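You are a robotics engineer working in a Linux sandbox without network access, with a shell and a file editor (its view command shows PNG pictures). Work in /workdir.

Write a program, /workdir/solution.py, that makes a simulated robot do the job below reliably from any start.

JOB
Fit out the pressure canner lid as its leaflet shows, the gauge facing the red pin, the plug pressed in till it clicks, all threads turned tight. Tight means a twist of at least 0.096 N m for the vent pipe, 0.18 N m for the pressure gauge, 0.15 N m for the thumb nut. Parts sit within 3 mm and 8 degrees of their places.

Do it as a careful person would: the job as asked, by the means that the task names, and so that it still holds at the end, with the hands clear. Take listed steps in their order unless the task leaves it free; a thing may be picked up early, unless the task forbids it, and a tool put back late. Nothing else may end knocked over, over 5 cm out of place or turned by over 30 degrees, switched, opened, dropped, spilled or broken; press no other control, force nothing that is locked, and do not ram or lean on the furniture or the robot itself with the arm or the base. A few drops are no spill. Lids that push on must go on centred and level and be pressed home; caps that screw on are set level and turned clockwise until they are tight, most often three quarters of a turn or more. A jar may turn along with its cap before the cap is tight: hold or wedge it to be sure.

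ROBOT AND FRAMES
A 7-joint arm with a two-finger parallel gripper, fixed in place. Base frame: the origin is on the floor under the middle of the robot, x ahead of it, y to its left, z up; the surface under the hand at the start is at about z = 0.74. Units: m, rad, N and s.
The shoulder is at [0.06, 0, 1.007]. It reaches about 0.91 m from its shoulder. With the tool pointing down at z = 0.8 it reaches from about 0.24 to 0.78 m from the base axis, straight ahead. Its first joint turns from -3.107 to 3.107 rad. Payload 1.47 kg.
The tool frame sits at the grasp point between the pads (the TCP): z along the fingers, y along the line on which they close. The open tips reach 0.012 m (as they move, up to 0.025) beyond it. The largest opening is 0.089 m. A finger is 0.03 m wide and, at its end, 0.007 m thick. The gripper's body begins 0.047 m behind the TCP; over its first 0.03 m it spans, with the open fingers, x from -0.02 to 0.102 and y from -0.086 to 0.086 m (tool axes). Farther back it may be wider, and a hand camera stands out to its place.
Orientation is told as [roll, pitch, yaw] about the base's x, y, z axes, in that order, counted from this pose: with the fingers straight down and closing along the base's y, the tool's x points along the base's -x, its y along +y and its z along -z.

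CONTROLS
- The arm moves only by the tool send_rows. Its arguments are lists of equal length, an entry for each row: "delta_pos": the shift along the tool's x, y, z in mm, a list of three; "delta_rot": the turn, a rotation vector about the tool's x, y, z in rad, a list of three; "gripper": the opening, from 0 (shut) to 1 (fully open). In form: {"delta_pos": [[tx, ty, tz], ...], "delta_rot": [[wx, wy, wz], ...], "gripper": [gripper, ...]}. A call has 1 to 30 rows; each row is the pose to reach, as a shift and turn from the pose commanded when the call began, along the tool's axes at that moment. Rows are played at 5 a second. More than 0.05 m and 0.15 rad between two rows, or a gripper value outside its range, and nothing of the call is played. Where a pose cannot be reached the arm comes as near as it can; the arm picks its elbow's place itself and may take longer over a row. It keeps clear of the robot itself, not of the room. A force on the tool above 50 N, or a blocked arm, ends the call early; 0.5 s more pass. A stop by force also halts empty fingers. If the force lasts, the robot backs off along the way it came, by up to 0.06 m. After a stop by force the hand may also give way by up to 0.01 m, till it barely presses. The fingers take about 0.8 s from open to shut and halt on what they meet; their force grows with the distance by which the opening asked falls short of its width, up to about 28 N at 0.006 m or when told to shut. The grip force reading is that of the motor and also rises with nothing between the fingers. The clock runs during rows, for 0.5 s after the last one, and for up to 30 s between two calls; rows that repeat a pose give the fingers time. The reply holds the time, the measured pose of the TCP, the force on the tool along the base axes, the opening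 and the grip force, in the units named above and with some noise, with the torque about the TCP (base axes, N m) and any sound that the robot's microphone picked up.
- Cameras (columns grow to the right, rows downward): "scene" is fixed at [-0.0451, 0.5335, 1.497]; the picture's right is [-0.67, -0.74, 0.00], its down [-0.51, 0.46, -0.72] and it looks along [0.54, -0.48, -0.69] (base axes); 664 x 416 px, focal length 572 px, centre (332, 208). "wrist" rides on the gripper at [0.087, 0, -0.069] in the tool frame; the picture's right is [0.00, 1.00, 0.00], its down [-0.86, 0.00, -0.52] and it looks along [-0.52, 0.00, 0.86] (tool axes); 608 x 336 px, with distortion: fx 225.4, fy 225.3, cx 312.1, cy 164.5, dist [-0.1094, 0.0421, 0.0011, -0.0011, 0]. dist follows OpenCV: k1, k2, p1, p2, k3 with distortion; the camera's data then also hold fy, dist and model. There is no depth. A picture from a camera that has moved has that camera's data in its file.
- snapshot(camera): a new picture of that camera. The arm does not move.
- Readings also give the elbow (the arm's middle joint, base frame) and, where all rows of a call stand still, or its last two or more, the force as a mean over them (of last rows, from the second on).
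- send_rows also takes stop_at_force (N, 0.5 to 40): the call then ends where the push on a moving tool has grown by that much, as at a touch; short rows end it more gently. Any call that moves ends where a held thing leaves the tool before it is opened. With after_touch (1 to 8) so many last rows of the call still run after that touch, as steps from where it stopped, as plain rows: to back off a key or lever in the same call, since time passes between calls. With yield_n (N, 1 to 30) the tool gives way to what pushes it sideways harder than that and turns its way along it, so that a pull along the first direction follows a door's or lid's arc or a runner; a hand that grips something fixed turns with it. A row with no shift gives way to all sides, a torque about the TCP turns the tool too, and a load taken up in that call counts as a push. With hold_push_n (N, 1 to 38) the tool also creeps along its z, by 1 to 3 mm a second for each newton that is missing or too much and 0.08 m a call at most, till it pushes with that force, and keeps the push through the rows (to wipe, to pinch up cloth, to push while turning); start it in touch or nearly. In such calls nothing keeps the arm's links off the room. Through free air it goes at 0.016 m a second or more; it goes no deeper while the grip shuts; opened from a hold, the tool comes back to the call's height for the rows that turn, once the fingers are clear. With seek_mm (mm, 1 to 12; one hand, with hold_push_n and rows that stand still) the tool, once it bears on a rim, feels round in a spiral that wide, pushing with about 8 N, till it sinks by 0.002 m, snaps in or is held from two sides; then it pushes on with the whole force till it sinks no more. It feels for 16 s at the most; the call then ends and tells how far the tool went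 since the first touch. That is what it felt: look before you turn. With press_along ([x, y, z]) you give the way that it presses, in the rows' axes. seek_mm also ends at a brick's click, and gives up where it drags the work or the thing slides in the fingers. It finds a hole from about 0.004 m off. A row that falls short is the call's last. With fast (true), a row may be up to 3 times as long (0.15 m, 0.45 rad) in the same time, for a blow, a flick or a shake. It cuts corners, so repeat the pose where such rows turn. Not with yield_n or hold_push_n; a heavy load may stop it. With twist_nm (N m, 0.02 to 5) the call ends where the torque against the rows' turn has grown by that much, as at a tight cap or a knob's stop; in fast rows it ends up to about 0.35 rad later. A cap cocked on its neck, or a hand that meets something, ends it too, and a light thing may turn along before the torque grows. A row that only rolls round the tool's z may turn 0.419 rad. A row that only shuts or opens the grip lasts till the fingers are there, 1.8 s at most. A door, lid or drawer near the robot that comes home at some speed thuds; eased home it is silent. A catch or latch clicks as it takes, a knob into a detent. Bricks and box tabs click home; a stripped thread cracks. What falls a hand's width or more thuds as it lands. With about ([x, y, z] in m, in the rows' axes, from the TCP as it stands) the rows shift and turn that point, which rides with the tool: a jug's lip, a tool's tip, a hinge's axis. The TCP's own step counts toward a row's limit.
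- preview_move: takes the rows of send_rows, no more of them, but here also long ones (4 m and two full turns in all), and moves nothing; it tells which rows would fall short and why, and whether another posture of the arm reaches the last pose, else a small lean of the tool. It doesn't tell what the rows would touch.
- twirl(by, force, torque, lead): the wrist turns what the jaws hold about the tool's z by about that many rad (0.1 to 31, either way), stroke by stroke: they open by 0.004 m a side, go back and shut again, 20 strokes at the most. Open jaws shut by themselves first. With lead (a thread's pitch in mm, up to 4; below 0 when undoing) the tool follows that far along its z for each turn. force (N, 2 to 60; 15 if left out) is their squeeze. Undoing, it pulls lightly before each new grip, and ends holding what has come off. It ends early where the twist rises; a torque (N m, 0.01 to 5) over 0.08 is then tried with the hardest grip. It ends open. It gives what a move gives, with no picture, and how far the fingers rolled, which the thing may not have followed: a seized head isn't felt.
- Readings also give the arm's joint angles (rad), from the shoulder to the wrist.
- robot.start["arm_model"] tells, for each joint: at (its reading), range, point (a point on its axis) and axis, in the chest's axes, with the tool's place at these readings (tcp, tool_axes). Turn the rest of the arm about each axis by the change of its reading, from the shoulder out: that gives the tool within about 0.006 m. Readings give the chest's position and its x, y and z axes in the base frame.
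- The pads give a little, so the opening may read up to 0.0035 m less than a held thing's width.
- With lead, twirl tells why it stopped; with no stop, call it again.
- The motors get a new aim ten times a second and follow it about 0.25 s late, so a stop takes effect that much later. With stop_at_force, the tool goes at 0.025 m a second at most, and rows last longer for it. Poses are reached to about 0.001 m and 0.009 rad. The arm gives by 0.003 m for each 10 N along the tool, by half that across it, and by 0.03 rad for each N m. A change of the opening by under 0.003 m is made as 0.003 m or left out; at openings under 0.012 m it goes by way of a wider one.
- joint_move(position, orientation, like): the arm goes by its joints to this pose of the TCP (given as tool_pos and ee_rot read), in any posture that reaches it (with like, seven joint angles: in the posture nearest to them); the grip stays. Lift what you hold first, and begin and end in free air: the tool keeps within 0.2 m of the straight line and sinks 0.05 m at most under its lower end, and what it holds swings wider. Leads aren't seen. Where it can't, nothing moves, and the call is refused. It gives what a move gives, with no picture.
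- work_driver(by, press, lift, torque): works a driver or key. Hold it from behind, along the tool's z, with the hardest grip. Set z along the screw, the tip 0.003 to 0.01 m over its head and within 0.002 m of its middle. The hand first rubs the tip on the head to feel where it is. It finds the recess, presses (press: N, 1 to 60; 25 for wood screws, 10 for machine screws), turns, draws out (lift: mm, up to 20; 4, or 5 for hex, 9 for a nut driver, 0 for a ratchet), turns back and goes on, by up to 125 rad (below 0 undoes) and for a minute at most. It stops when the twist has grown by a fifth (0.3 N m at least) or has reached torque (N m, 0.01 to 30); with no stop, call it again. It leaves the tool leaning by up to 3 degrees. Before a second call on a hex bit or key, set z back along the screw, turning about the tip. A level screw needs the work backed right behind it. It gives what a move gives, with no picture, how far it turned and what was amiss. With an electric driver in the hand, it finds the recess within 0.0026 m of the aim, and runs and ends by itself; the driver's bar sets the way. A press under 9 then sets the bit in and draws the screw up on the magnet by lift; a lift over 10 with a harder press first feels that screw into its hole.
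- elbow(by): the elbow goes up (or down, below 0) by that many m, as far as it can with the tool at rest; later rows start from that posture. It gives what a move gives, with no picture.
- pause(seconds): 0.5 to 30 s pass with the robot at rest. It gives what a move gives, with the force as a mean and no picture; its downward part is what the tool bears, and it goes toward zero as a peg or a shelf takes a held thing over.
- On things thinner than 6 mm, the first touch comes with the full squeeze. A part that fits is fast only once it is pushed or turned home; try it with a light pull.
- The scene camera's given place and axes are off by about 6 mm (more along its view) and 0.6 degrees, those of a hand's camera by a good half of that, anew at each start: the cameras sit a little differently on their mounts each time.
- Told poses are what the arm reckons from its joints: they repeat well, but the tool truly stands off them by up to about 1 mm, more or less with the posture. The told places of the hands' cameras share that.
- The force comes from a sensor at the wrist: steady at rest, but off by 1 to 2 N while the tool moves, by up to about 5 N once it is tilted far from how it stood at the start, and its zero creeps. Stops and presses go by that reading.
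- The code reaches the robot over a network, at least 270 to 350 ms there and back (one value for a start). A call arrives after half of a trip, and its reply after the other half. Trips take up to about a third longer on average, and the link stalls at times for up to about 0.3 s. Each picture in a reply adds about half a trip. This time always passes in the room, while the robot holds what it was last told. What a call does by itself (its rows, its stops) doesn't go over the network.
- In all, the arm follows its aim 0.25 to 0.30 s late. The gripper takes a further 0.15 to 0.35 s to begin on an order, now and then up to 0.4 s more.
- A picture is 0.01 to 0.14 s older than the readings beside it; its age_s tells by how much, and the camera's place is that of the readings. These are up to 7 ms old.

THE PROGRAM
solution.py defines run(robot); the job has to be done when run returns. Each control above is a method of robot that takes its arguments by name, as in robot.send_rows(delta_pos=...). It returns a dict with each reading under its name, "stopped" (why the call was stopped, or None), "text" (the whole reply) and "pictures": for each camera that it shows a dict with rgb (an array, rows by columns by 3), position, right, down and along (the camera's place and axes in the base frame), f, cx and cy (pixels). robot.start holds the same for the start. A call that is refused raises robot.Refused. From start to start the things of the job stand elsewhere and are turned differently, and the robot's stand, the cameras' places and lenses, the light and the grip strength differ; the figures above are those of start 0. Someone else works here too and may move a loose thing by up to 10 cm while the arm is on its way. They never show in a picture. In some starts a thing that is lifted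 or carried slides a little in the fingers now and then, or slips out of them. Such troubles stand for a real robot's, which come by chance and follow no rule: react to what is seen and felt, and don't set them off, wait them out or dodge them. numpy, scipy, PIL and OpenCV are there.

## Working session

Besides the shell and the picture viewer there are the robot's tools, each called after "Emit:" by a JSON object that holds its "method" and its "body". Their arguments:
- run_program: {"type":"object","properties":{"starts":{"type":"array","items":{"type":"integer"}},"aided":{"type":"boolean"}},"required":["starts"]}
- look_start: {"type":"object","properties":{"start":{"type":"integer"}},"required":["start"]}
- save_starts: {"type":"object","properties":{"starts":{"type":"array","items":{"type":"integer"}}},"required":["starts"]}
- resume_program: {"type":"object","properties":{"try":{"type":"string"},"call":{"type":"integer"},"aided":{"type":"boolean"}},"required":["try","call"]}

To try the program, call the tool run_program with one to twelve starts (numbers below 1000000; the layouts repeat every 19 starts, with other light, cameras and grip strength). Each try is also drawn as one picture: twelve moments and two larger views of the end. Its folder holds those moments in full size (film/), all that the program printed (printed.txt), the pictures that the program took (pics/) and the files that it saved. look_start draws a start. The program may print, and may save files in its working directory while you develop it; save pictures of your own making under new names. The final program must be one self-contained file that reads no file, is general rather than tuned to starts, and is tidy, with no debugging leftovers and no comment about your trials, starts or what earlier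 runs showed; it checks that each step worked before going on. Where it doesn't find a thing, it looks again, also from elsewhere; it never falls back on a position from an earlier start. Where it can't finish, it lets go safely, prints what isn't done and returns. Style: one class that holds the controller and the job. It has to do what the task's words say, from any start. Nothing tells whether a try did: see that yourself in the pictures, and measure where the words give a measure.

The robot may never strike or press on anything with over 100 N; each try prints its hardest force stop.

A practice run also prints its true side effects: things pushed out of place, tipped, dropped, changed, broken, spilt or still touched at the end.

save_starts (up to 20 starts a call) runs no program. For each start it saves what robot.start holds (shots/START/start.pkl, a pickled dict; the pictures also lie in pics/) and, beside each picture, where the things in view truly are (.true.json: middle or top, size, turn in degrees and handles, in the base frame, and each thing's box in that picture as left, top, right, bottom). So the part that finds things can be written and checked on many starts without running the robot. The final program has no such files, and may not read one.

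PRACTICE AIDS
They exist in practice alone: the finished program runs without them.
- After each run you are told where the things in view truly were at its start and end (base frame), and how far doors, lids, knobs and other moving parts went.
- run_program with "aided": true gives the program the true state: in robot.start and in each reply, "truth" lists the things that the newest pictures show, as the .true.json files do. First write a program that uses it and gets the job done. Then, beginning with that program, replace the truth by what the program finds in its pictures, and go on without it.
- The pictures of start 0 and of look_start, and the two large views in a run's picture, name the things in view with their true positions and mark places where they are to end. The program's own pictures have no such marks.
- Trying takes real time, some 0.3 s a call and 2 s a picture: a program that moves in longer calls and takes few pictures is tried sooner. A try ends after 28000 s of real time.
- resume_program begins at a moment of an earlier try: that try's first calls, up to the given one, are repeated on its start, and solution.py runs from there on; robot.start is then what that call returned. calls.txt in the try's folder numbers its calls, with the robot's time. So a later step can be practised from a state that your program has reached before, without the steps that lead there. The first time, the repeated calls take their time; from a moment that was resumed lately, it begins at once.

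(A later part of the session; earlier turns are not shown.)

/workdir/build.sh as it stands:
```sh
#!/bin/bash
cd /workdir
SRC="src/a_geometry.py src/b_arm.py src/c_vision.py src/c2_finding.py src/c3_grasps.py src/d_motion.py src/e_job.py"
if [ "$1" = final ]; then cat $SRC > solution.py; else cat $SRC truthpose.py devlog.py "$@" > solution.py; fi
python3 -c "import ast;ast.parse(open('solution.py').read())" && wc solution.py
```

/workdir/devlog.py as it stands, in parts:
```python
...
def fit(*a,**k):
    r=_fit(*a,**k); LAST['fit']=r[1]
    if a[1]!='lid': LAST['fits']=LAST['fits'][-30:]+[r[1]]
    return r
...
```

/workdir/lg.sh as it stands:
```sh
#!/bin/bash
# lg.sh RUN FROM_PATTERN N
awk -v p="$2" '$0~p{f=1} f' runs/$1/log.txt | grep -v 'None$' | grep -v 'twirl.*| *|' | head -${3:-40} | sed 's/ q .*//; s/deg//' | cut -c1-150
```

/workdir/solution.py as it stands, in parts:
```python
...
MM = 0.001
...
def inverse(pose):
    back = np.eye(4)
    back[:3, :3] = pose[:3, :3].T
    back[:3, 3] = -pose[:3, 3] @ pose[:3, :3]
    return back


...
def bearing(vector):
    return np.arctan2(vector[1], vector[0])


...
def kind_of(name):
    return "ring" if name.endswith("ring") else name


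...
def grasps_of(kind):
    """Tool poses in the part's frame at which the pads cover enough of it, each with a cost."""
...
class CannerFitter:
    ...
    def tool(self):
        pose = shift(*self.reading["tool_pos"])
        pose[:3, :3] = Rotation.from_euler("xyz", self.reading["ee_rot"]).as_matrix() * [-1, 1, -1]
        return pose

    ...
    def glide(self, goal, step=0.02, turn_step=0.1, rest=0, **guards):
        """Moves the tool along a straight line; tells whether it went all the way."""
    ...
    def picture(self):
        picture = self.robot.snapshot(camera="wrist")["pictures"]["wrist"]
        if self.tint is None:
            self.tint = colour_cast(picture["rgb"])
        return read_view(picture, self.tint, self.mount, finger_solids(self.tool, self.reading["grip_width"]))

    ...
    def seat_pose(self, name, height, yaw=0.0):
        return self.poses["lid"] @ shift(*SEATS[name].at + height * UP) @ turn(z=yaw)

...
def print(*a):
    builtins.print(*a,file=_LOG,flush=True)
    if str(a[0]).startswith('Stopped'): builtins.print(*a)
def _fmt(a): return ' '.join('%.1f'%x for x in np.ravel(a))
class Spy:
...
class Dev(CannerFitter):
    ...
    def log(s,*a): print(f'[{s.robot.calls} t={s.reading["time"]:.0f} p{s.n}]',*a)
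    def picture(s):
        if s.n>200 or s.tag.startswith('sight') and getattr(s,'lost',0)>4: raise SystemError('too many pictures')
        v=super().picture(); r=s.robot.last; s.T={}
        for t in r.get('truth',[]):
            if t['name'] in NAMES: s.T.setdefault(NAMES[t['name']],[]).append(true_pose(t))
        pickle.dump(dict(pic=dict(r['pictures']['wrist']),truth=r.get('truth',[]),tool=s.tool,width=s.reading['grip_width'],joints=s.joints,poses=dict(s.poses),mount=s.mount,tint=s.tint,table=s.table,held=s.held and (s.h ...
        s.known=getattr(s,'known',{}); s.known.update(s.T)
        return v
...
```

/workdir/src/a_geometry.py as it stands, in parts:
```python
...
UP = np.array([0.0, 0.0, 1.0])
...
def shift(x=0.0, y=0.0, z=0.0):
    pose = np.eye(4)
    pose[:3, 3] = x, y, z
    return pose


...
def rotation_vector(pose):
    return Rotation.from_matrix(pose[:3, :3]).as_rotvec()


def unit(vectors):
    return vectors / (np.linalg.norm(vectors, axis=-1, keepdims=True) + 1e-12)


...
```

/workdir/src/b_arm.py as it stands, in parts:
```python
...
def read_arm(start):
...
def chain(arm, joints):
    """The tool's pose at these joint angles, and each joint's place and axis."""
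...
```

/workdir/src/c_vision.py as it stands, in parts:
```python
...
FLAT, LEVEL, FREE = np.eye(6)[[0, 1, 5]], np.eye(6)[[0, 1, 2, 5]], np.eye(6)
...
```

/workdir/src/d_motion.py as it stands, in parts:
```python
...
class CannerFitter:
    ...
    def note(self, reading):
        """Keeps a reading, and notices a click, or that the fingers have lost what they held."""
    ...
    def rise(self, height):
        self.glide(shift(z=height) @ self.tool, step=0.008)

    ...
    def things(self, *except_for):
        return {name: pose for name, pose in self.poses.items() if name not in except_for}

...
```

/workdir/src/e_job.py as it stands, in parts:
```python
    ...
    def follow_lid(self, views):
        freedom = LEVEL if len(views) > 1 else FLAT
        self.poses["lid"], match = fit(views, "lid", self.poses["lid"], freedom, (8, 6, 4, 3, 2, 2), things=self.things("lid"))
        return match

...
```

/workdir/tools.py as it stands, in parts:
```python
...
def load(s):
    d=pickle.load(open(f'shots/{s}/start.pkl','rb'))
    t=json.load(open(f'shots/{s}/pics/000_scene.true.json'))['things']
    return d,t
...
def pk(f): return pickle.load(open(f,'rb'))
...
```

```bash
cd /workdir && ./lg.sh 021_start100 'search second' 16; ./lg.sh 021_start108 'search nut' 30; ls runs/021_start108 | head -150 | tr '\n' ' '
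```

```text
[441 t=1132 p81] search second ring 0.06 3 match 0.69 at -118.5 262.7 5.0 tilt 0 err 1.4 0.8 0.0 0
[441 t=1132 p81] plan second ring 0>0 1.4s cost 2.25 way (0, 0) at 0.0 -0.0 -2.0 pick 0 c0.00 place 0 c0.71
[449 t=1151 p82] picked second ring width 37.6 match 0.65
[453 t=1157 p83] hold second ring match 0.39 shift 0.3 0.2 0.2 rot 0.0 -0.1 -0.0 at -37.8 -66.6 117.7 tilt 1 err 0.8 -0.2 0.2 0
[456 t=1165 p83]    lowered: part at -37.7 -65.7 75.3 F 0.8 -0.4 2.4
[465 t=1179 p85] inspect second ring None best 0.23 at -37.7 -65.5 79.8 tilt 0 err 0.2 -0.2 -0.7 0 yaw 30.2
[474 t=1194 p88] search second ring 0.06 3 match 0.00 NOT FOUND
[483 t=1208 p91] search second ring 0.16 3 match 0.13 NOT FOUND
[513 t=1249 p101] search second ring 0.42 10 match 0.18 NOT FOUND
[543 t=1296 p111] search second ring 0.42 10 match 0.19 NOT FOUND
[573 t=1343 p121] search second ring 0.42 10 match 0.14 NOT FOUND
Stopped too many pictures
[79 t=151 p22] search nut 0.06 3 match 0.54 at 16.1 202.1 7.1 tilt 0 err -0.5 0.4 0.6 0
[79 t=151 p22] plan nut 0>0 0.9s cost 1.53 way (0, 0) at 0.0 -0.0 -3.0 pick 0 c0.00 place 0 c0.25
[87 t=169 p23] picked nut width 24.1 match 0.59
[91 t=175 p24] hold nut match 0.23 shift -0.0 0.0 0.0 rot -0.0 0.0 0.0 at -0.1 0.4 92.5 tilt 0 err -1.0 0.5 0.5 0
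[93 t=179 p24]    lowered: part at 0.1 -0.6 74.6 F -0.6 -0.2 0.2
[96 t=183 p24]    lowered: part at -0.0 -0.5 74.6 F -1.7 -4.2 -0.1
[99 t=187 p24]    lowered: part at 0.8 0.1 74.6 F 1.4 -1.2 -0.9
[102 t=192 p24]    lowered: part at 0.6 0.5 74.6 F 2.3 -1.4 -0.7
[105 t=196 p24]    lowered: part at -1.3 1.1 74.7 F 0.8 -0.4 0.0
[108 t=200 p24]    lowered: part at -1.2 0.3 74.6 F -1.5 1.1 0.2
[111 t=205 p24]    lowered: part at -1.1 0.5 74.4 F -2.6 0.5 0.8
[114 t=209 p24]    lowered: part at 0.4 0.5 74.4 F -3.8 -2.0 1.7
[117 t=213 p24]    lowered: part at 0.4 0.6 74.4 F -0.9 -0.4 -0.3
[120 t=217 p24]    lowered: part at -0.1 0.5 74.7 F 0.9 2.8 -0.8
[123 t=222 p24]    lowered: part at -1.2 -0.1 74.6 F 0.4 2.6 -0.7
[126 t=226 p24]    lowered: part at -0.8 -0.5 74.5 F -2.5 0.3 0.4
[129 t=230 p24]    lowered: part at 0.4 -0.8 74.2 F -3.7 -1.9 1.4
Trying again: the nut doesn't go into its place.
[135 t=242 p24]    lowered: part at 0.2 195.2 3.1 F 0.3 0.1 0.1
[147 t=260 p27] search nut 0.06 3 match 0.56 at -1.8 194.4 7.1 tilt 0 err -0.8 -0.1 0.6 0
[147 t=260 p27] plan nut 0>0 0.9s cost 1.52 way (0, 0) at 0.0 -0.0 -3.0 pick 0 c0.00 place 0 c0.25
[155 t=280 p28] picked nut width 23.5 match 0.55
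[159 t=285 p29] hold nut match 0.30 shift 0.0 0.0 0.0 rot 0.0 0.0 -0.0 at -0.5 -1.2 91.6 tilt 0 err -0.4 -0.2 0.7 1
[159 t=285 p29]    lid 1 match 0.52 -2.0 -1.1 0.0 0.16
[161 t=289 p29]    lowered: part at 0.3 -0.3 72.6 F 0.7 0.7 -2.4
   [162] t=292 send_rows z 99.6 w 24.1 F -1.5 -3.1 4.9 M [-0.05, -0.08, -0.05] |  |  
   [163] t=295 send_rows z 99.6 w 24.1 F 0.6 2.3 1.1 M [0.06, -0.12, -0.08] |  |  
[172 t=309 p31]    lid 2 match 0.57 1.4 0.0 0.0 0.54
[172 t=309 p31] inspect nut 6.4 best 0.43 at 0.1 -0.1 79.0 tilt 0 err -0.4 0.8 1.1 0 yaw 44.4
   [187] t=479 twirl z 94.2 w 35.6 F -0.3 0.2 -0.3 M [-0.02, -0.03, -0.01] | the twist at the wrist rose to the torque asked for |  2.531
calls.txt film film.png log.txt pics printed.txt solution.py v_000_survey.pkl v_001_survey.pkl v_002_survey.pkl v_003_survey.pkl v_004_survey.pkl v_005_survey.pkl v_006_survey.pkl v_007_survey.pkl v_008_survey.pkl v_009_survey.pkl v_010_survey.pkl v_011_survey.pkl v_012_sight_handle.pkl v_013_sight_handle.pkl v_014_sight_handle.pkl v_015_pick_handle.pkl v_016_hover_handle.pkl v_017_inspect_handle.pkl v_018_inspect_handle.pkl v_019_sight_nut.pkl v_020_sight_nut.pkl v_021_sight_nut.pkl v_022_pick_nut.pkl v_023_hover_nut.pkl v_024_sight_nut.pkl v_025_sight_nut.pkl v_026_sight_nut.pkl v_027_pick_nut.pkl v_028_hover_nut.pkl v_029_inspect_nut.pkl v_030_inspect_nut.pkl v_031_inspect_nut.pkl v_032_inspect_nut.pkl v_033_inspect_nut.pkl v_034_sight_plug.pkl v_035_sight_plug.pkl v_036_sight_plug.pkl v_037_pick_plug.pkl v_038_hover_plug.pkl v_039_inspect_plug.pkl v_040_inspect_plug.pkl v_041_sight_pin.pkl v_042_sight_pin.pkl v_043_sight_pin.pkl v_044_pick_pin.pkl v_045_hover_pin.pkl v_046_inspect_pin.pkl v_047_inspect_pin.pkl v_048_sight_vent_pipe.pkl v_049_sight_vent_pipe.pkl v_050_sight_vent_pipe.pkl v_051_pick_vent_pipe.pkl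 v_052_hover_vent_pipe.pkl v_053_inspect_vent_pipe.pkl v_054_inspect_vent_pipe.pkl v_055_inspect_vent_pipe.pkl v_056_inspect_vent_pipe.pkl v_057_inspect_vent_pipe.pkl v_058_sight_regulator.pkl v_059_sight_regulator.pkl v_060_sight_regulator.pkl v_061_pick_regulator.pkl v_062_hover_regulator.pkl v_063_inspect_regulator.pkl v_064_inspect_regulator.pkl v_065_sight_first_ring.pkl v_066_sight_first_ring.pkl v_067_sight_first_ring.pkl v_068_pick_first_ring.pkl v_069_hover_first_ring.pkl v_070_inspect_first_ring.pkl v_071_inspect_first_ring.pkl v_072_sight_second_ring.pkl v_073_sight_second_ring.pkl v_074_sight_second_ring.pkl v_075_pick_second_ring.pkl v_076_hover_second_ring.pkl v_077_inspect_second_ring.pkl v_078_inspect_second_ring.pkl v_079_sight_washer.pkl v_080_sight_washer.pkl v_081_sight_washer.pkl v_082_pick_washer.pkl v_083_hover_washer.pkl v_084_inspect_washer.pkl v_085_inspect_washer.pkl v_086_sight_gauge.pkl v_087_sight_gauge.pkl v_088_sight_gauge.pkl v_089_pick_gauge.pkl v_090_hover_gauge.pkl v_091_sight_gauge.pkl v_092_sight_gauge.pkl v_093_sight_gauge.pkl v_094_sight_gauge.pkl v_095_sight_gauge.pkl v_096_sight_gauge.pkl v_097_sight_gauge.pkl v_098_sight_gauge.pkl v_099_sight_gauge.pkl v_100_pick_gauge.pkl v_101_sight_gauge.pkl v_102_sight_gauge.pkl v_103_sight_gauge.pkl v_104_pick_gauge.pkl v_105_hover_gauge.pkl v_106_inspect_gauge.pkl v_107_inspect_gauge.pkl v_108_inspect_gauge.pkl v_109_inspect_gauge.pkl v_110_inspect_gauge.pkl v_111_sight_gauge.pkl v_112_sight_gauge.pkl v_113_sight_gauge.pkl v_114_sight_gauge.pkl v_115_sight_gauge.pkl v_116_sight_gauge.pkl v_117_sight_gauge.pkl v_118_sight_gauge.pkl v_119_sight_gauge.pkl v_120_sight_gauge.pkl v_121_sight_gauge.pkl v_122_sight_gauge.pkl v_123_sight_gauge.pkl v_124_sight_gauge.pkl v_125_sight_gauge.pkl v_126_sight_gauge.pkl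 v_127_sight_gauge.pkl v_128_sight_gauge.pkl v_129_sight_gauge.pkl v_130_sight_gauge.pkl v_131_sight_gauge.pkl v_132_sight_gauge.pkl v_133_sight_gauge.pkl v_134_sight_gauge.pkl v_135_sight_gauge.pkl v_136_sight_gauge.pkl v_137_sight_gauge.pkl v_138_sight_gauge.pkl v_139_sight_gauge.pkl v_140_sight_gauge.pkl v_141_sight_gauge.pkl v_142_sight_gauge.pkl 
```

```bash
cd /workdir && ls shots | tr '\n' ' '; sed -n 86,96p runs/021_start108/calls.txt | cut -c1-200; cat runs/021_start108/printed.txt | head; ls tmp | tr '\n' ' '; cat tools.py | head -40
```

```text
0 1 10 11 12 13 14 15 16 17 18 2 3 4 5 6 7 8 9 86 167.8 s send_rows
87 169.4 s send_rows
88 170.6 s send_rows
89 173.0 s joint_move
90 175.1 s send_rows
91 175.5 s snapshot
92 177.5 s send_rows
93 179.2 s send_rows
94 180.3 s send_rows
95 181.6 s send_rows
96 183.2 s send_rows
Stopped too many pictures
a.png all.txt b.png c.png cal0.npy cals.pkl cals2.pkl colours.npy feat.npy o1.txt o2.txt p1.py p2.py p3.py p4.py p5.py s1.py v1.py v2.py import pickle, json, numpy as np, cv2
def load(s):
    d=pickle.load(open(f'shots/{s}/start.pkl','rb'))
    t=json.load(open(f'shots/{s}/pics/000_scene.true.json'))['things']
    return d,t
import glob
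def proj(pic,P):
    P=np.atleast_2d(P)-pic['position']; z=P@pic['along']; x=P@pic['right']/z; y=P@pic['down']/z
    if 'dist' in pic:
        k1,k2,p1,p2,k3=pic['dist']; r2=x*x+y*y; f=1+k1*r2+k2*r2*r2
        x,y=x*f+2*p1*x*y+p2*(r2+2*x*x), y*f+p1*(r2+2*y*y)+2*p2*x*y
    return np.c_[pic['cx']+pic['f']*x,pic['cy']+pic.get('fy',pic['f'])*y]
def virt(pic,c,half=0.04,n=440,up=(0,0,1),grid=True,gain=1.0):
    """perspective view aimed at c, with a 5 mm tick scale at c's depth"""
    c=np.array(c,float); a=c-pic['position']; a/=np.linalg.norm(a); r=np.cross(a,up); r/=np.linalg.norm(r); d=np.cross(a,r)
    g=(np.arange(n)-(n-1)/2)/n*2*half
    P=c+g[None,:,None]*r+g[:,None,None]*d
    uv=proj(pic,P.reshape(-1,3)).reshape(n,n,2).astype(np.float32)
    im=cv2.remap(np.ascontiguousarray(pic['rgb'][...,::-1]),uv[...,0],uv[...,1],cv2.INTER_CUBIC)
    if gain!=1: im=(255*(im/255.)**(1/gain)).astype(np.uint8)
    if grid:
        for k in np.arange(-0.1,0.1,0.005):
            i=int(round(k/2/half*n+(n-1)/2)); L=10 if round(k*1000)%10==0 else 5
            cv2.line(im,(i,0),(i,L),(255,255,0)); cv2.line(im,(0,i),(L,i),(255,255,0))
        cv2.putText(im,'el %.0f d %.0f'%(np.degrees(np.arcsin(-a[2])),1000*np.linalg.norm(c-pic['position'])),(15,n-8),0,0.5,(255,255,0))
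    return im
def sheet(ims,cols,name='tmp/b.png'):
    h=max(i.shape[0] for i in ims); w=max(i.shape[1] for i in ims)
    ims=[cv2.copyMakeBorder(i if i.ndim==3 else cv2.cvtColor(i,cv2.COLOR_GRAY2BGR),0,h-i.shape[0],0,w-i.shape[1],0) for i in ims]
    ims+= [ims[0]*0]*(-len(ims)%cols)
    cv2.imwrite(name,np.vstack([np.hstack(ims[i:i+cols]) for i in range(0,len(ims),cols)]))
def pk(f): return pickle.load(open(f,'rb'))
def alltruth(s):
    T={}
    for c in ('scene','wrist'):
        for x in json.load(open(f'shots/{s}/pics/000_{c}.true.json'))['things']:
            L=T.setdefault(x['name'],[])
            if not any(y['centre']==x['centre'] for y in L): L.append(x)
    return T
```

```bash
cd /workdir && cat > mkres.py <<'EOF'
"""mkres.py RUN N exp.py : solution.py = dev build + state of picture N + exp.py (defines go(F)); resume at the call printed."""
import sys,base64,pickle,glob,subprocess,numpy as np
run,n,exp=sys.argv[1],int(sys.argv[2]),sys.argv[3]
v=pickle.load(open(glob.glob(f'runs/{run}/v_{n:03d}_*.pkl')[0],'rb'))
st=pickle.load(open('shots/0/start.pkl','rb'))
L=lambda a:np.asarray(a).tolist()
S=dict(poses={k:L(p) for k,p in v['poses'].items()},mount=L(v['mount']),tint=L(v['tint']),table=L(v['table']),clutter=L(np.round(v['clutter'],4)),held=v['held'] and (v['held'][0],L(v['held'][1])),done=v['done'],start={k:st[k] for k in('arm_model','chest position','chest axes')})
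open('tmp/res.py','w').write(f'S={S!r}\n'+'''
def run(robot):
    spy=Spy(robot); spy.start={**S['start'],**robot.start}; F=Dev(spy)
    F.poses={k:np.array(p) for k,p in S['poses'].items()}; F.mount=np.array(S['mount']); F.tint=np.array(S['tint'],np.float32); F.table=np.array(S['table'],np.float32); F.clutter=np.array(S['clutter']).reshape(-1,3); F.done=S['done']
    w=F.reading['grip_width']; F.opening=w
    if S['held']:
        name,pose=S['held'][0],np.array(S['held'][1]); F.opening=0
        g=min(grasps_of(kind_of(name)),key=lambda g:np.abs(inverse(g.tool)-pose)[:3].dot([1,1,1,100]).sum()+100*abs(g.width-w))
        F.held=SimpleNamespace(name=name,pose=pose,width=w,grasp=g,origin=SimpleNamespace(tool=F.tool,joints=F.joints))
    try: go(F)
    except (SystemError,Setback) as e: print('Stopped',e)
'''+open(exp).read())
subprocess.run(['./build.sh','tmp/res.py']); print('resume at call',v['call']-1)
EOF
cat > tmp/e1.py <<'EOF'
def truth(F,name):
    F.picture(); r=min(F.T[kind_of(name)],key=lambda r:np.linalg.norm(r[:3,3]-F.tool[:3,3])); L=F.T['lid'][0]; q=inverse(L)@r
    return 'TRUE '+_fmt(q[:3,3]/MM)+' tilt %.1f'%np.degrees(np.arccos(min(r[2,2],1)))+' lid '+_fmt(L[:2,3]/MM)
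def go(F):
    name='nut'
    F.log(truth(F,name))
    yaw=bearing((inverse(F.poses['lid'])@F.tool@F.held.pose)[:3,0])
    for z in (80,77,76,75.5,75,74.5,74,73.5,73,72.5,72,71.5,71):
        F.glide(F.seat_pose(name,z*MM,yaw)@inverse(F.held.pose),rest=3)
        F.log(z,'est',_fmt((inverse(F.poses['lid'])@F.tool@F.held.pose)[:3,3]/MM),'F',_fmt(F.reading['wrist_force']),F.reading['moment'],F.reading.get('heard'),truth(F,name))
EOF
python3 mkres.py 021_start108 23 tmp/e1.py
```

```text
  1458  38775 703756 solution.py
resume at call 90
```

Emit:
{"method": "resume_program", "body": {"try": "021_start108", "call": 90, "aided": true}}

```text
start 108: the program ran to its end; ended at 206 s after 27 calls; force stops 0; side effects: cl nut is still touched; picture: runs/022_start108/film.png
truly, at the start (base frame, m): lid handle middle [0.213, 0.771, 0.756], turned -140.0 degrees; lock pin middle [0.311, 0.178, 0.751], turned -149.0 degrees; regulator weight middle [0.114, 0.391, 0.76], turned 42.0 degrees; weight ring middle [0.211, 0.646, 0.744], turned -26.0 degrees; weight ring middle [0.098, 0.649, 0.744], turned -82.0 degrees; gauge washer middle [0.097, 0.545, 0.756], turned -50.0 degrees; thumb nut middle [0.169, 0.61, 0.746], turned -51.0 degrees; safety plug middle [0.348, 0.209, 0.749], turned 75.0 degrees; vent pipe middle [0.548, 0.346, 0.75], turned 15.0 degrees; pressure gauge middle [0.477, 0.348, 0.768], turned 76.0 degrees; pressure canner lid middle [0.3, 0.456, 0.776], turned -45.0 degrees; washer rest middle [0.097, 0.545, 0.747], turned -50.0 degrees; fittings board middle [0.456, 0.329, 0.753], turned -45.0 degrees; long rail middle [-0.007, 0.615, 0.762], turned -45.0 degrees; canner lid leaflet middle [0.47, 0.611, 0.883], turned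 -46.0 degrees
truly, at the end (base frame, m): lid handle middle [0.301, 0.456, 0.79], turned 135.0 degrees; lock pin middle [0.311, 0.178, 0.751], turned -149.0 degrees; regulator weight middle [0.114, 0.391, 0.76], turned 42.0 degrees; weight ring middle [0.211, 0.646, 0.744], turned -26.0 degrees; weight ring middle [0.098, 0.649, 0.744], turned -82.0 degrees; gauge washer middle [0.097, 0.545, 0.756], turned -50.0 degrees; thumb nut middle [0.301, 0.456, 0.818], turned -37.0 degrees; safety plug middle [0.348, 0.209, 0.749], turned 75.0 degrees; pressure gauge middle [0.477, 0.348, 0.768], turned 76.0 degrees; pressure canner lid middle [0.301, 0.456, 0.776], turned -45.0 degrees; canner lid leaflet middle [0.47, 0.611, 0.883], turned -46.0 degrees; fittings board middle [0.456, 0.329, 0.753], turned -45.0 degrees; washer rest middle [0.097, 0.545, 0.747], turned -50.0 degrees; short rail middle [0.09, 0.712, 0.762], turned -45.0 degrees; long rail middle [-0.007, 0.615, 0.762], turned -45.0 degrees; short rail middle [0.154, 0.776, 0.762], turned -45.0 degrees
```

```bash
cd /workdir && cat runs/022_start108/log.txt
```

```text
[1 t=175 p1] TRUE 0.7 -0.7 85.5 tilt 0.0 lid 300.0 456.0
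[3 t=178 p2] 80 est -0.1 -0.9 79.6 F -0.3 -0.3 -0.7 [0.05, -0.04, 0.0] None TRUE 0.0 -1.4 79.5 tilt 0.0 lid 300.0 456.0
[5 t=180 p3] 77 est 0.5 0.5 77.3 F -0.1 0.1 -0.6 [-0.02, -0.02, 0.0] None TRUE 0.7 -0.7 76.5 tilt 0.0 lid 300.0 456.0
[7 t=182 p4] 76 est -0.7 0.0 76.3 F -0.4 0.1 -0.8 [-0.02, -0.06, 0.0] None TRUE -0.7 -0.7 75.5 tilt 0.0 lid 300.0 456.0
[9 t=184 p5] 75.5 est 0.4 -0.6 74.9 F -0.2 -0.3 -0.7 [0.04, -0.03, 0.0] None TRUE 1.4 -1.4 74.5 tilt 0.0 lid 300.0 456.0
[11 t=187 p6] 75 est 0.3 0.5 75.5 F -0.2 0.1 -1.0 [-0.01, -0.03, 0.0] None TRUE 0.7 -0.7 74.5 tilt 0.0 lid 300.0 456.0
[13 t=189 p7] 74.5 est -0.6 -0.2 74.4 F -0.2 -0.1 -0.5 [0.01, -0.02, 0.0] None TRUE 0.8 0.7 73.5 tilt 1.0 lid 301.0 455.0
[15 t=191 p8] 74 est 0.7 0.3 74.3 F -0.4 0.0 -1.0 [-0.01, -0.05, 0.0] None TRUE 1.3 -0.6 73.5 tilt 5.0 lid 301.0 457.0
[17 t=194 p9] 73.5 est -0.4 0.1 72.9 F -0.1 1.2 -0.9 [0.03, -0.01, 0.0] None TRUE -0.6 -0.7 72.5 tilt 1.0 lid 301.0 457.0
[19 t=196 p10] 73 est -0.4 0.1 72.9 F -0.1 1.5 -1.0 [0.05, -0.01, 0.0] None TRUE -0.6 -0.7 72.5 tilt 1.0 lid 301.0 457.0
[21 t=198 p11] 72.5 est -0.2 -0.1 72.7 F -1.9 1.6 -0.8 [0.05, 0.03, 0.0] None TRUE -0.6 -0.7 72.5 tilt 1.0 lid 301.0 457.0
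[23 t=201 p12] 72 est -0.2 -0.3 71.8 F -1.4 -0.5 0.4 [0.02, 0.02, 0.01] None TRUE 0.0 0.0 71.5 tilt 0.0 lid 301.0 456.0
[25 t=203 p13] 71.5 est -0.3 -0.2 71.8 F -1.6 -2.7 0.9 [0.03, 0.01, -0.01] None TRUE 0.0 0.0 71.5 tilt 0.0 lid 301.0 456.0
[27 t=206 p14] 71 est -0.3 -0.1 71.8 F -2.2 -3.8 2.6 [0.05, 0.06, -0.02] None TRUE 0.0 0.0 71.5 tilt 0.0 lid 301.0 456.0
```

```bash
cd /workdir && cat > tmp/e1.py <<'EOF'
def go(F):
    T0=F.tool
    def row(d,n=2,**k):
        F.note(F.robot.send_rows(delta_pos=[list(d)]*n,delta_rot=[[0,0,0]]*n,gripper=[0]*n,**k))
        q=inverse(T0)@F.tool; print(d,'->',' '.join('%.2f'%x for x in q[:3,3]/MM),'rot',' '.join('%.2f'%x for x in np.degrees(rotation_vector(q))),'q',np.round(F.joints,4).tolist())
    for _ in range(4): row((0,0,0))
    for _ in range(8): row((0,0,-1))
    for _ in range(4): row((0,0,1))
    for _ in range(3): row((0,0,0),6)
    for _ in range(6): row((0.2,0,0))
    for _ in range(6): row((-0.2,0,0))
    for _ in range(4): row((0,0.5,0))
    for _ in range(4): row((0,-0.5,0))
    for _ in range(3): row((0,0,-10)); row((0,0,10))
EOF
python3 mkres.py 021_start108 23 tmp/e1.py
```

```text
  1462  38814 703751 solution.py
resume at call 90
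```

Emit:
{"method": "resume_program", "body": {"try": "021_start108", "call": 90, "aided": true}}

```text
start 108: the program ran to its end; ended at 237 s after 45 calls; force stops 0; side effects: cl nut is still touched; picture: runs/023_start108/film.png
truly, at the start (base frame, m): lid handle middle [0.213, 0.771, 0.756], turned -140.0 degrees; lock pin middle [0.311, 0.178, 0.751], turned -149.0 degrees; regulator weight middle [0.114, 0.391, 0.76], turned 42.0 degrees; weight ring middle [0.211, 0.646, 0.744], turned -26.0 degrees; weight ring middle [0.098, 0.649, 0.744], turned -82.0 degrees; gauge washer middle [0.097, 0.545, 0.756], turned -50.0 degrees; thumb nut middle [0.169, 0.61, 0.746], turned -51.0 degrees; safety plug middle [0.348, 0.209, 0.749], turned 75.0 degrees; vent pipe middle [0.548, 0.346, 0.75], turned 15.0 degrees; pressure gauge middle [0.477, 0.348, 0.768], turned 76.0 degrees; pressure canner lid middle [0.3, 0.456, 0.776], turned -45.0 degrees; washer rest middle [0.097, 0.545, 0.747], turned -50.0 degrees; fittings board middle [0.456, 0.329, 0.753], turned -45.0 degrees; long rail middle [-0.007, 0.615, 0.762], turned -45.0 degrees; canner lid leaflet middle [0.47, 0.611, 0.883], turned -46.0 degrees
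truly, at the end (base frame, m): lid handle middle [0.3, 0.456, 0.79], turned 135.0 degrees; lock pin middle [0.311, 0.178, 0.751], turned -149.0 degrees; regulator weight middle [0.114, 0.391, 0.76], turned 42.0 degrees; weight ring middle [0.211, 0.646, 0.744], turned -26.0 degrees; weight ring middle [0.098, 0.649, 0.744], turned -82.0 degrees; gauge washer middle [0.097, 0.545, 0.756], turned -50.0 degrees; thumb nut middle [0.301, 0.456, 0.835], turned -51.0 degrees; safety plug middle [0.348, 0.209, 0.749], turned 75.0 degrees; pressure gauge middle [0.477, 0.348, 0.768], turned 76.0 degrees; pressure canner lid middle [0.3, 0.456, 0.776], turned -45.0 degrees; canner lid leaflet middle [0.47, 0.611, 0.883], turned -46.0 degrees; fittings board middle [0.456, 0.329, 0.753], turned -45.0 degrees; washer rest middle [0.097, 0.545, 0.747], turned -50.0 degrees; short rail middle [0.09, 0.712, 0.762], turned -45.0 degrees; long rail middle [-0.007, 0.615, 0.762], turned -45.0 degrees; short rail middle [0.154, 0.776, 0.762], turned -45.0 degrees
```

```bash
cd /workdir && cat runs/023_start108/log.txt
```

```text
(0, 0, 0) -> -0.00 0.00 -0.10 rot 0.00 0.00 0.00 q [1.093, 0.291, -0.007, 2.016, 0.002, 0.836, 0.304]
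(0, 0, 0) -> -0.00 0.00 -0.10 rot 0.00 0.00 0.00 q [1.093, 0.291, -0.007, 2.016, 0.002, 0.836, 0.304]
(0, 0, 0) -> -0.00 0.00 -0.10 rot 0.00 0.00 0.00 q [1.093, 0.291, -0.007, 2.016, 0.002, 0.836, 0.304]
(0, 0, 0) -> -0.00 0.00 -0.10 rot 0.00 0.00 0.00 q [1.093, 0.291, -0.007, 2.016, 0.002, 0.836, 0.304]
(0, 0, -1) -> -0.21 0.07 -1.10 rot 0.00 0.00 0.00 q [1.093, 0.291, -0.007, 2.014, 0.002, 0.838, 0.304]
(0, 0, -1) -> -0.00 -0.14 -2.00 rot 0.00 0.00 0.00 q [1.093, 0.29, -0.007, 2.014, 0.002, 0.841, 0.304]
(0, 0, -1) -> -0.01 0.01 -2.90 rot 0.00 0.00 0.00 q [1.093, 0.288, -0.007, 2.012, 0.002, 0.843, 0.305]
(0, 0, -1) -> -0.01 -0.13 -3.70 rot 0.00 0.00 0.00 q [1.093, 0.286, -0.005, 2.012, 0.002, 0.845, 0.305]
(0, 0, -1) -> -0.01 0.15 -4.70 rot 0.00 0.00 0.00 q [1.093, 0.284, -0.005, 2.011, 0.0, 0.848, 0.305]
(0, 0, -1) -> -0.22 0.22 -5.70 rot 0.00 0.00 0.00 q [1.093, 0.283, -0.005, 2.011, 0.0, 0.85, 0.305]
(0, 0, -1) -> -0.15 0.16 -6.70 rot 0.00 0.00 0.00 q [1.093, 0.281, -0.005, 2.011, 0.0, 0.852, 0.305]
(0, 0, -1) -> -0.16 0.16 -7.40 rot 0.00 0.00 0.00 q [1.093, 0.279, -0.005, 2.009, 0.0, 0.855, 0.305]
(0, 0, 1) -> -0.16 0.16 -7.30 rot 0.00 0.00 0.00 q [1.093, 0.279, -0.005, 2.011, 0.0, 0.853, 0.305]
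(0, 0, 1) -> -0.30 0.01 -6.10 rot 0.00 0.00 0.00 q [1.093, 0.281, -0.005, 2.011, 0.0, 0.852, 0.305]
(0, 0, 1) -> -0.22 0.36 -4.90 rot 0.00 0.00 0.00 q [1.093, 0.283, -0.005, 2.012, 0.0, 0.848, 0.305]
(0, 0, 1) -> -0.08 0.22 -4.00 rot 0.00 0.00 0.00 q [1.093, 0.284, -0.005, 2.012, 0.0, 0.845, 0.305]
(0, 0, 0) -> -0.01 0.15 -4.10 rot 0.00 0.00 0.00 q [1.093, 0.284, -0.005, 2.012, 0.0, 0.845, 0.305]
(0, 0, 0) -> -0.01 0.15 -4.10 rot 0.00 0.00 0.00 q [1.093, 0.284, -0.005, 2.012, 0.0, 0.845, 0.305]
(0, 0, 0) -> -0.08 0.22 -4.10 rot 0.00 0.00 0.00 q [1.093, 0.284, -0.005, 2.012, 0.0, 0.845, 0.305]
(0.2, 0, 0) -> -0.08 0.22 -4.10 rot 0.00 0.00 0.00 q [1.093, 0.284, -0.005, 2.012, 0.0, 0.845, 0.305]
(0.2, 0, 0) -> 0.35 1.21 -4.00 rot 0.00 0.00 0.00 q [1.091, 0.286, -0.005, 2.012, 0.0, 0.845, 0.302]
(0.2, 0, 0) -> 0.28 1.14 -4.00 rot 0.00 0.00 0.00 q [1.091, 0.286, -0.005, 2.012, 0.0, 0.845, 0.302]
(0.2, 0, 0) -> 1.27 0.71 -3.70 rot 0.00 0.00 0.00 q [1.091, 0.29, -0.005, 2.009, 0.0, 0.846, 0.304]
(0.2, 0, 0) -> 1.27 0.71 -3.70 rot 0.00 0.00 0.00 q [1.091, 0.29, -0.005, 2.009, 0.0, 0.846, 0.304]
(0.2, 0, 0) -> 1.27 0.71 -3.70 rot 0.00 0.00 0.00 q [1.091, 0.29, -0.005, 2.009, 0.0, 0.846, 0.304]
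(-0.2, 0, 0) -> 1.27 0.71 -3.70 rot 0.00 0.00 0.00 q [1.091, 0.29, -0.005, 2.009, 0.0, 0.846, 0.304]
(-0.2, 0, 0) -> 1.27 0.71 -3.70 rot 0.00 0.00 0.00 q [1.091, 0.29, -0.005, 2.009, 0.0, 0.846, 0.304]
(-0.2, 0, 0) -> 1.27 0.71 -3.70 rot 0.00 0.00 0.00 q [1.091, 0.29, -0.005, 2.009, 0.0, 0.846, 0.304]
(-0.2, 0, 0) -> 0.14 1.14 -3.80 rot 0.00 0.00 0.00 q [1.091, 0.286, -0.005, 2.012, 0.0, 0.845, 0.302]
(-0.2, 0, 0) -> 0.14 1.14 -3.80 rot 0.00 0.00 0.00 q [1.091, 0.286, -0.005, 2.012, 0.0, 0.845, 0.302]
(-0.2, 0, 0) -> 0.14 1.14 -3.80 rot 0.00 0.00 0.00 q [1.091, 0.286, -0.005, 2.012, 0.0, 0.845, 0.302]
(0, 0.5, 0) -> 0.14 1.14 -3.80 rot 0.00 0.00 0.00 q [1.091, 0.286, -0.005, 2.012, 0.0, 0.845, 0.302]
(0, 0.5, 0) -> 0.14 1.14 -3.80 rot 0.00 0.00 0.00 q [1.091, 0.286, -0.005, 2.012, 0.0, 0.845, 0.302]
(0, 0.5, 0) -> -0.14 2.55 -3.59 rot 0.00 0.00 0.00 q [1.089, 0.284, -0.005, 2.016, 0.0, 0.843, 0.3]
(0, 0.5, 0) -> -0.14 2.41 -3.59 rot 0.00 0.00 0.00 q [1.089, 0.284, -0.005, 2.016, 0.0, 0.843, 0.3]
(0, -0.5, 0) -> -0.14 2.41 -3.59 rot 0.00 0.00 0.00 q [1.089, 0.284, -0.005, 2.016, 0.0, 0.843, 0.3]
(0, -0.5, 0) -> -0.14 2.41 -3.59 rot 0.00 0.00 0.00 q [1.089, 0.284, -0.005, 2.016, 0.0, 0.843, 0.3]
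(0, -0.5, 0) -> 0.28 1.00 -4.20 rot 0.00 0.00 0.00 q [1.089, 0.284, -0.005, 2.012, 0.0, 0.846, 0.304]
(0, -0.5, 0) -> 0.28 1.00 -4.00 rot 0.00 0.00 0.00 q [1.089, 0.284, -0.005, 2.012, 0.0, 0.846, 0.304]
(0, 0, -10) -> -0.59 1.30 -14.20 rot 0.17 0.29 0.00 q [1.087, 0.264, -0.003, 2.012, 0.002, 0.86, 0.302]
(0, 0, 10) -> -0.22 0.93 -4.00 rot 0.17 0.29 0.00 q [1.086, 0.281, -0.002, 2.021, 0.002, 0.836, 0.302]
(0, 0, -10) -> -0.59 1.16 -13.60 rot 0.17 0.29 0.00 q [1.086, 0.264, 0.0, 2.014, 0.0, 0.86, 0.302]
(0, 0, 10) -> 0.07 0.93 -3.80 rot 0.17 0.29 0.00 q [1.084, 0.281, 0.0, 2.019, 0.0, 0.836, 0.304]
(0, 0, -10) -> -0.10 0.95 -14.00 rot 0.17 0.29 0.00 q [1.082, 0.265, 0.002, 2.011, 0.0, 0.862, 0.304]
(0, 0, 10) -> 0.21 0.93 -3.60 rot 0.17 0.29 0.00 q [1.082, 0.283, 0.003, 2.019, -0.002, 0.836, 0.304]
```

```bash
cd /workdir && cat > tmp/q1.py <<'EOF'
from ph import *
import re
arm=read_arm(pk('shots/0/start.pkl'))
L=open('runs/023_start108/log.txt').read().strip().split('\n')
Q=[np.array(eval(l.split(' q ')[1])) for l in L]; Q=[np.radians(np.round(np.degrees(q),1)) for q in Q]
P=[np.array([float(x) for x in l.split('->')[1].split('rot')[0].split()]) for l in L]
T0=chain(arm,Q[0])[0]
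for q,p in zip(Q,P):
    d=inverse(T0)@chain(arm,q)[0]; print(np.round(p-P[0],2),np.round(d[:3,3]/MM,2),np.round(np.degrees(rotation_vector(d)),2))
s=pk('shots/0/start.pkl'); print({k:v for k,v in s.items() if k not in('pictures','arm_model','truth')})
EOF
OMP_NUM_THREADS=1 PYTHONPATH=. python3 tmp/q1.py
```

```text
Traceback (most recent call last):
  File "/workdir/tmp/q1.py", line 1, in <module>
    from ph import *
  File "/workdir/ph.py", line 1, in <module>
    from tools import *
  File "/workdir/tools.py", line 1, in <module>
    import pickle, json, numpy as np, cv2
ModuleNotFoundError: No module named 'cv2'
```

```bash
cd /workdir && echo $PYTHONPATH; OMP_NUM_THREADS=1 PYTHONPATH=$PYTHONPATH:. python3 tmp/q1.py
```

```text
[0. 0. 0.] [0. 0. 0.] [-0. -0.  0.]
[0. 0. 0.] [0. 0. 0.] [-0. -0.  0.]
[0. 0. 0.] [0. 0. 0.] [-0. -0.  0.]
[0. 0. 0.] [0. 0. 0.] [-0. -0.  0.]
[-0.21  0.07 -1.  ] [ 0.29 -0.09 -0.53] [ 0. -0. -0.]
[ 0.   -0.14 -1.9 ] [-0.28  0.09 -1.17] [-0.03 -0.1  -0.  ]
[-0.01  0.01 -2.8 ] [ 0.25 -0.09 -2.61] [ 0.  -0.   0.1]
[-0.01 -0.13 -3.6 ] [-0.19 -0.93 -3.37] [ 0.03 -0.01  0.  ]
[-0.01  0.15 -4.6 ] [-0.   -0.75 -4.68] [-0.04  0.01 -0.06]
[-0.22  0.22 -5.6 ] [-0.17 -0.69 -5.45] [-0.04  0.01 -0.06]
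[-0.15  0.16 -6.6 ] [-0.34 -0.64 -6.22] [-0.04  0.01 -0.06]
[-0.16  0.16 -7.3 ] [-0.23 -0.68 -7.52] [-0.04  0.01 -0.06]
[-0.16  0.16 -7.2 ] [-0.5  -0.59 -6.98] [-0.04  0.01 -0.06]
[-0.3   0.01 -6.  ] [-0.34 -0.64 -6.22] [-0.04  0.01 -0.06]
[-0.22  0.36 -4.8 ] [-0.45 -0.61 -4.91] [-0.04  0.01 -0.06]
[-0.08  0.22 -3.9 ] [ 0.13 -0.79 -4.28] [-0.01  0.11 -0.06]
[-0.01  0.15 -4.  ] [ 0.13 -0.79 -4.28] [-0.01  0.11 -0.06]
[-0.01  0.15 -4.  ] [ 0.13 -0.79 -4.28] [-0.01  0.11 -0.06]
[-0.08  0.22 -4.  ] [ 0.13 -0.79 -4.28] [-0.01  0.11 -0.06]
[-0.08  0.22 -4.  ] [ 0.13 -0.79 -4.28] [-0.01  0.11 -0.06]
[ 0.35  1.21 -3.9 ] [ 0.15  0.15 -3.37] [-0.04  0.01 -0.16]
[ 0.28  1.14 -3.9 ] [ 0.15  0.15 -3.37] [-0.04  0.01 -0.16]
[ 1.27  0.71 -3.6 ] [ 0.62  0.   -2.78] [-0.07 -0.08 -0.06]
[ 1.27  0.71 -3.6 ] [ 0.62  0.   -2.78] [-0.07 -0.08 -0.06]
[ 1.27  0.71 -3.6 ] [ 0.62  0.   -2.78] [-0.07 -0.08 -0.06]
[ 1.27  0.71 -3.6 ] [ 0.62  0.   -2.78] [-0.07 -0.08 -0.06]
[ 1.27  0.71 -3.6 ] [ 0.62  0.   -2.78] [-0.07 -0.08 -0.06]
[ 1.27  0.71 -3.6 ] [ 0.62  0.   -2.78] [-0.07 -0.08 -0.06]
[ 0.14  1.14 -3.7 ] [ 0.15  0.15 -3.37] [-0.04  0.01 -0.16]
[ 0.14  1.14 -3.7 ] [ 0.15  0.15 -3.37] [-0.04  0.01 -0.16]
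[ 0.14  1.14 -3.7 ] [ 0.15  0.15 -3.37] [-0.04  0.01 -0.16]
[ 0.14  1.14 -3.7 ] [ 0.15  0.15 -3.37] [-0.04  0.01 -0.16]
[ 0.14  1.14 -3.7 ] [ 0.15  0.15 -3.37] [-0.04  0.01 -0.16]
[-0.14  2.55 -3.49] [-0.31  1.24 -3.07] [-0.04  0.01 -0.16]
[-0.14  2.41 -3.49] [-0.31  1.24 -3.07] [-0.04  0.01 -0.16]
[-0.14  2.41 -3.49] [-0.31  1.24 -3.07] [-0.04  0.01 -0.16]
[-0.14  2.41 -3.49] [-0.31  1.24 -3.07] [-0.04  0.01 -0.16]
[ 0.28  1.   -4.1 ] [ 0.25  1.06 -4.14] [-0.04  0.01  0.04]
[ 0.28  1.   -3.9 ] [ 0.25  1.06 -4.14] [-0.04  0.01  0.04]
[ -0.59   1.3  -14.1 ] [ -0.23   0.92 -13.87] [0.18 0.36 0.01]
[-0.22  0.93 -3.9 ] [-0.34  0.93 -3.39] [0.17 0.26 0.01]
[ -0.59   1.16 -13.5 ] [ -1.13   0.44 -13.19] [ 0.13  0.27 -0.15]
[ 0.07  0.93 -3.7 ] [ 0.41  0.89 -4.06] [0.16 0.37 0.05]
[ -0.1    0.95 -13.9 ] [ -0.15   1.04 -13.51] [0.15 0.27 0.05]
[ 0.21  0.93 -3.5 ] [-0.06  0.26 -3.16] [ 0.11  0.28 -0.11]
{'stopped': None, 'text': 'time: 0.0\ntool_pos: [0.4877, -0.2172, 0.9937]\nee_rot: [0.0, 0.0, 0.0]\nwrist_force: [0.0, 0.0, 0.0]\nmoment: [0.0, 0.0, 0.0]\ngrip_width: 0.0888\ngripper_force: 0.1\njoint angles: [-0.347, 0.017, -0.122, 1.943, 0.003, 1.182, 2.67]\nelbow: [0.1119, -0.0261, 1.299]\nchest position: [-0.0001, 0.0001, 1.0071]\nchest axes: [[1.0, 0.0, 0.0], [0.0, 1.0, 0.0], [0.0, 0.0, 1.0]]', 'time': 0.0, 'tool_pos': [0.4877, -0.2172, 0.9937], 'ee_rot': [0.0, 0.0, 0.0], 'wrist_force': [0.0, 0.0, 0.0], 'moment': [0.0, 0.0, 0.0], 'grip_width': 0.0888, 'gripper_force': 0.1, 'joint angles': [-0.347, 0.017, -0.122, 1.943, 0.003, 1.182, 2.67], 'elbow': [0.1119, -0.0261, 1.299], 'chest position': [-0.0001, 0.0001, 1.0071], 'chest axes': [[1.0, 0.0, 0.0], [0.0, 1.0, 0.0], [0.0, 0.0, 1.0]]}
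```

```bash
cd /workdir && cat > tmp/e1.py <<'EOF'
def truth(F,name):
    v=F.picture(); r=min(F.T[kind_of(name)],key=lambda r:np.linalg.norm(r[:3,3]-F.tool[:3,3])); L=F.T['lid'][0]; q=inverse(L)@r
    lid,m=fit([v],'lid',F.poses['lid'],FLAT,(4,3,2,2),things={**F.things('lid'),name:F.tool@F.held.pose})
    return 'TRUE '+_fmt(q[:3,3]/MM)+' tilt %.1f'%np.degrees(np.arccos(min(r[2,2],1)))+' lid '+_fmt(L[:2,3]/MM)+' seen %.2f %.2f'%tuple((inverse(F.poses['lid'])@lid)[:2,3]/MM)
def rows(F,pts,rot=np.zeros(3),**k):
    R=F.tool[:3,:3]
    F.note(F.robot.send_rows(delta_pos=[(np.array(p)@R/MM).tolist() for p in pts],delta_rot=[list(rot)]*len(pts),gripper=[0]*len(pts),**k))
def aim(F,goal):
    for i in range(4):
        d=goal[:3,3]-F.tool[:3,3]; side=unit(np.cross(UP,goal[:3,3]))
        rows(F,[d+3*MM*side+4*MM*UP,d+3*MM*side+4*MM*UP,d+1.5*MM*side+4*MM*UP,d+4*MM*UP,d+3*MM*UP,d+1.5*MM*UP,d,d],rotation_vector(inverse(F.tool)@goal))
        e=(F.tool-goal)[:3,3]/MM; print('   aim',np.round(e,2))
def go(F):
    name='nut'
    F.follow_lid([F.picture()])
    F.log(truth(F,name))
    yaw=bearing((inverse(F.poses['lid'])@F.tool@F.held.pose)[:3,0])
    for off in ((0,0),(1.5,0),(0,-1.5)):
        aim(F,shift(off[0]*MM,off[1]*MM)@F.seat_pose(name,77*MM,yaw)@inverse(F.held.pose))
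        for k in range(11):
            rows(F,[-0.5*MM*UP]*3)
            F.log('est',_fmt((inverse(F.poses['lid'])@F.tool@F.held.pose)[:3,3]/MM),'F',_fmt(F.reading['wrist_force']),F.reading['moment'],F.reading.get('heard') or '',truth(F,name) if k>2 else '')
        F.rise(0.012); F.log('up',_fmt(F.reading['wrist_force']),truth(F,name)); F.follow_lid([F.picture()])
EOF
python3 mkres.py 021_start108 23 tmp/e1.py
```

```text
  1471  38814 704675 solution.py
resume at call 90
```

Emit:
{"method": "resume_program", "body": {"try": "021_start108", "call": 90, "aided": true}}

```text
start 108: the program ran to its end; ended at 282 s after 80 calls; force stops 0; side effects: cl nut is still touched; picture: runs/024_start108/film.png
truly, at the start (base frame, m): lid handle middle [0.213, 0.771, 0.756], turned -140.0 degrees; lock pin middle [0.311, 0.178, 0.751], turned -149.0 degrees; regulator weight middle [0.114, 0.391, 0.76], turned 42.0 degrees; weight ring middle [0.211, 0.646, 0.744], turned -26.0 degrees; weight ring middle [0.098, 0.649, 0.744], turned -82.0 degrees; gauge washer middle [0.097, 0.545, 0.756], turned -50.0 degrees; thumb nut middle [0.169, 0.61, 0.746], turned -51.0 degrees; safety plug middle [0.348, 0.209, 0.749], turned 75.0 degrees; vent pipe middle [0.548, 0.346, 0.75], turned 15.0 degrees; pressure gauge middle [0.477, 0.348, 0.768], turned 76.0 degrees; pressure canner lid middle [0.3, 0.456, 0.776], turned -45.0 degrees; washer rest middle [0.097, 0.545, 0.747], turned -50.0 degrees; fittings board middle [0.456, 0.329, 0.753], turned -45.0 degrees; long rail middle [-0.007, 0.615, 0.762], turned -45.0 degrees; canner lid leaflet middle [0.47, 0.611, 0.883], turned -46.0 degrees
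truly, at the end (base frame, m): lid handle middle [0.299, 0.445, 0.79], turned 136.0 degrees; lock pin middle [0.311, 0.178, 0.751], turned -149.0 degrees; regulator weight middle [0.114, 0.391, 0.76], turned 42.0 degrees; weight ring middle [0.211, 0.646, 0.744], turned -26.0 degrees; weight ring middle [0.098, 0.649, 0.744], turned -82.0 degrees; gauge washer middle [0.097, 0.545, 0.756], turned -50.0 degrees; thumb nut middle [0.301, 0.448, 0.828], turned -63.0 degrees; safety plug middle [0.348, 0.209, 0.749], turned 75.0 degrees; pressure gauge middle [0.477, 0.348, 0.768], turned 76.0 degrees; pressure canner lid middle [0.3, 0.445, 0.776], turned -45.0 degrees; fittings board middle [0.456, 0.329, 0.753], turned -45.0 degrees; canner lid leaflet middle [0.47, 0.611, 0.883], turned -46.0 degrees; washer rest middle [0.097, 0.545, 0.747], turned -50.0 degrees; short rail middle [0.09, 0.712, 0.762], turned -45.0 degrees; long rail middle [-0.007, 0.615, 0.762], turned -45.0 degrees; short rail middle [0.154, 0.776, 0.762], turned -45.0 degrees
```

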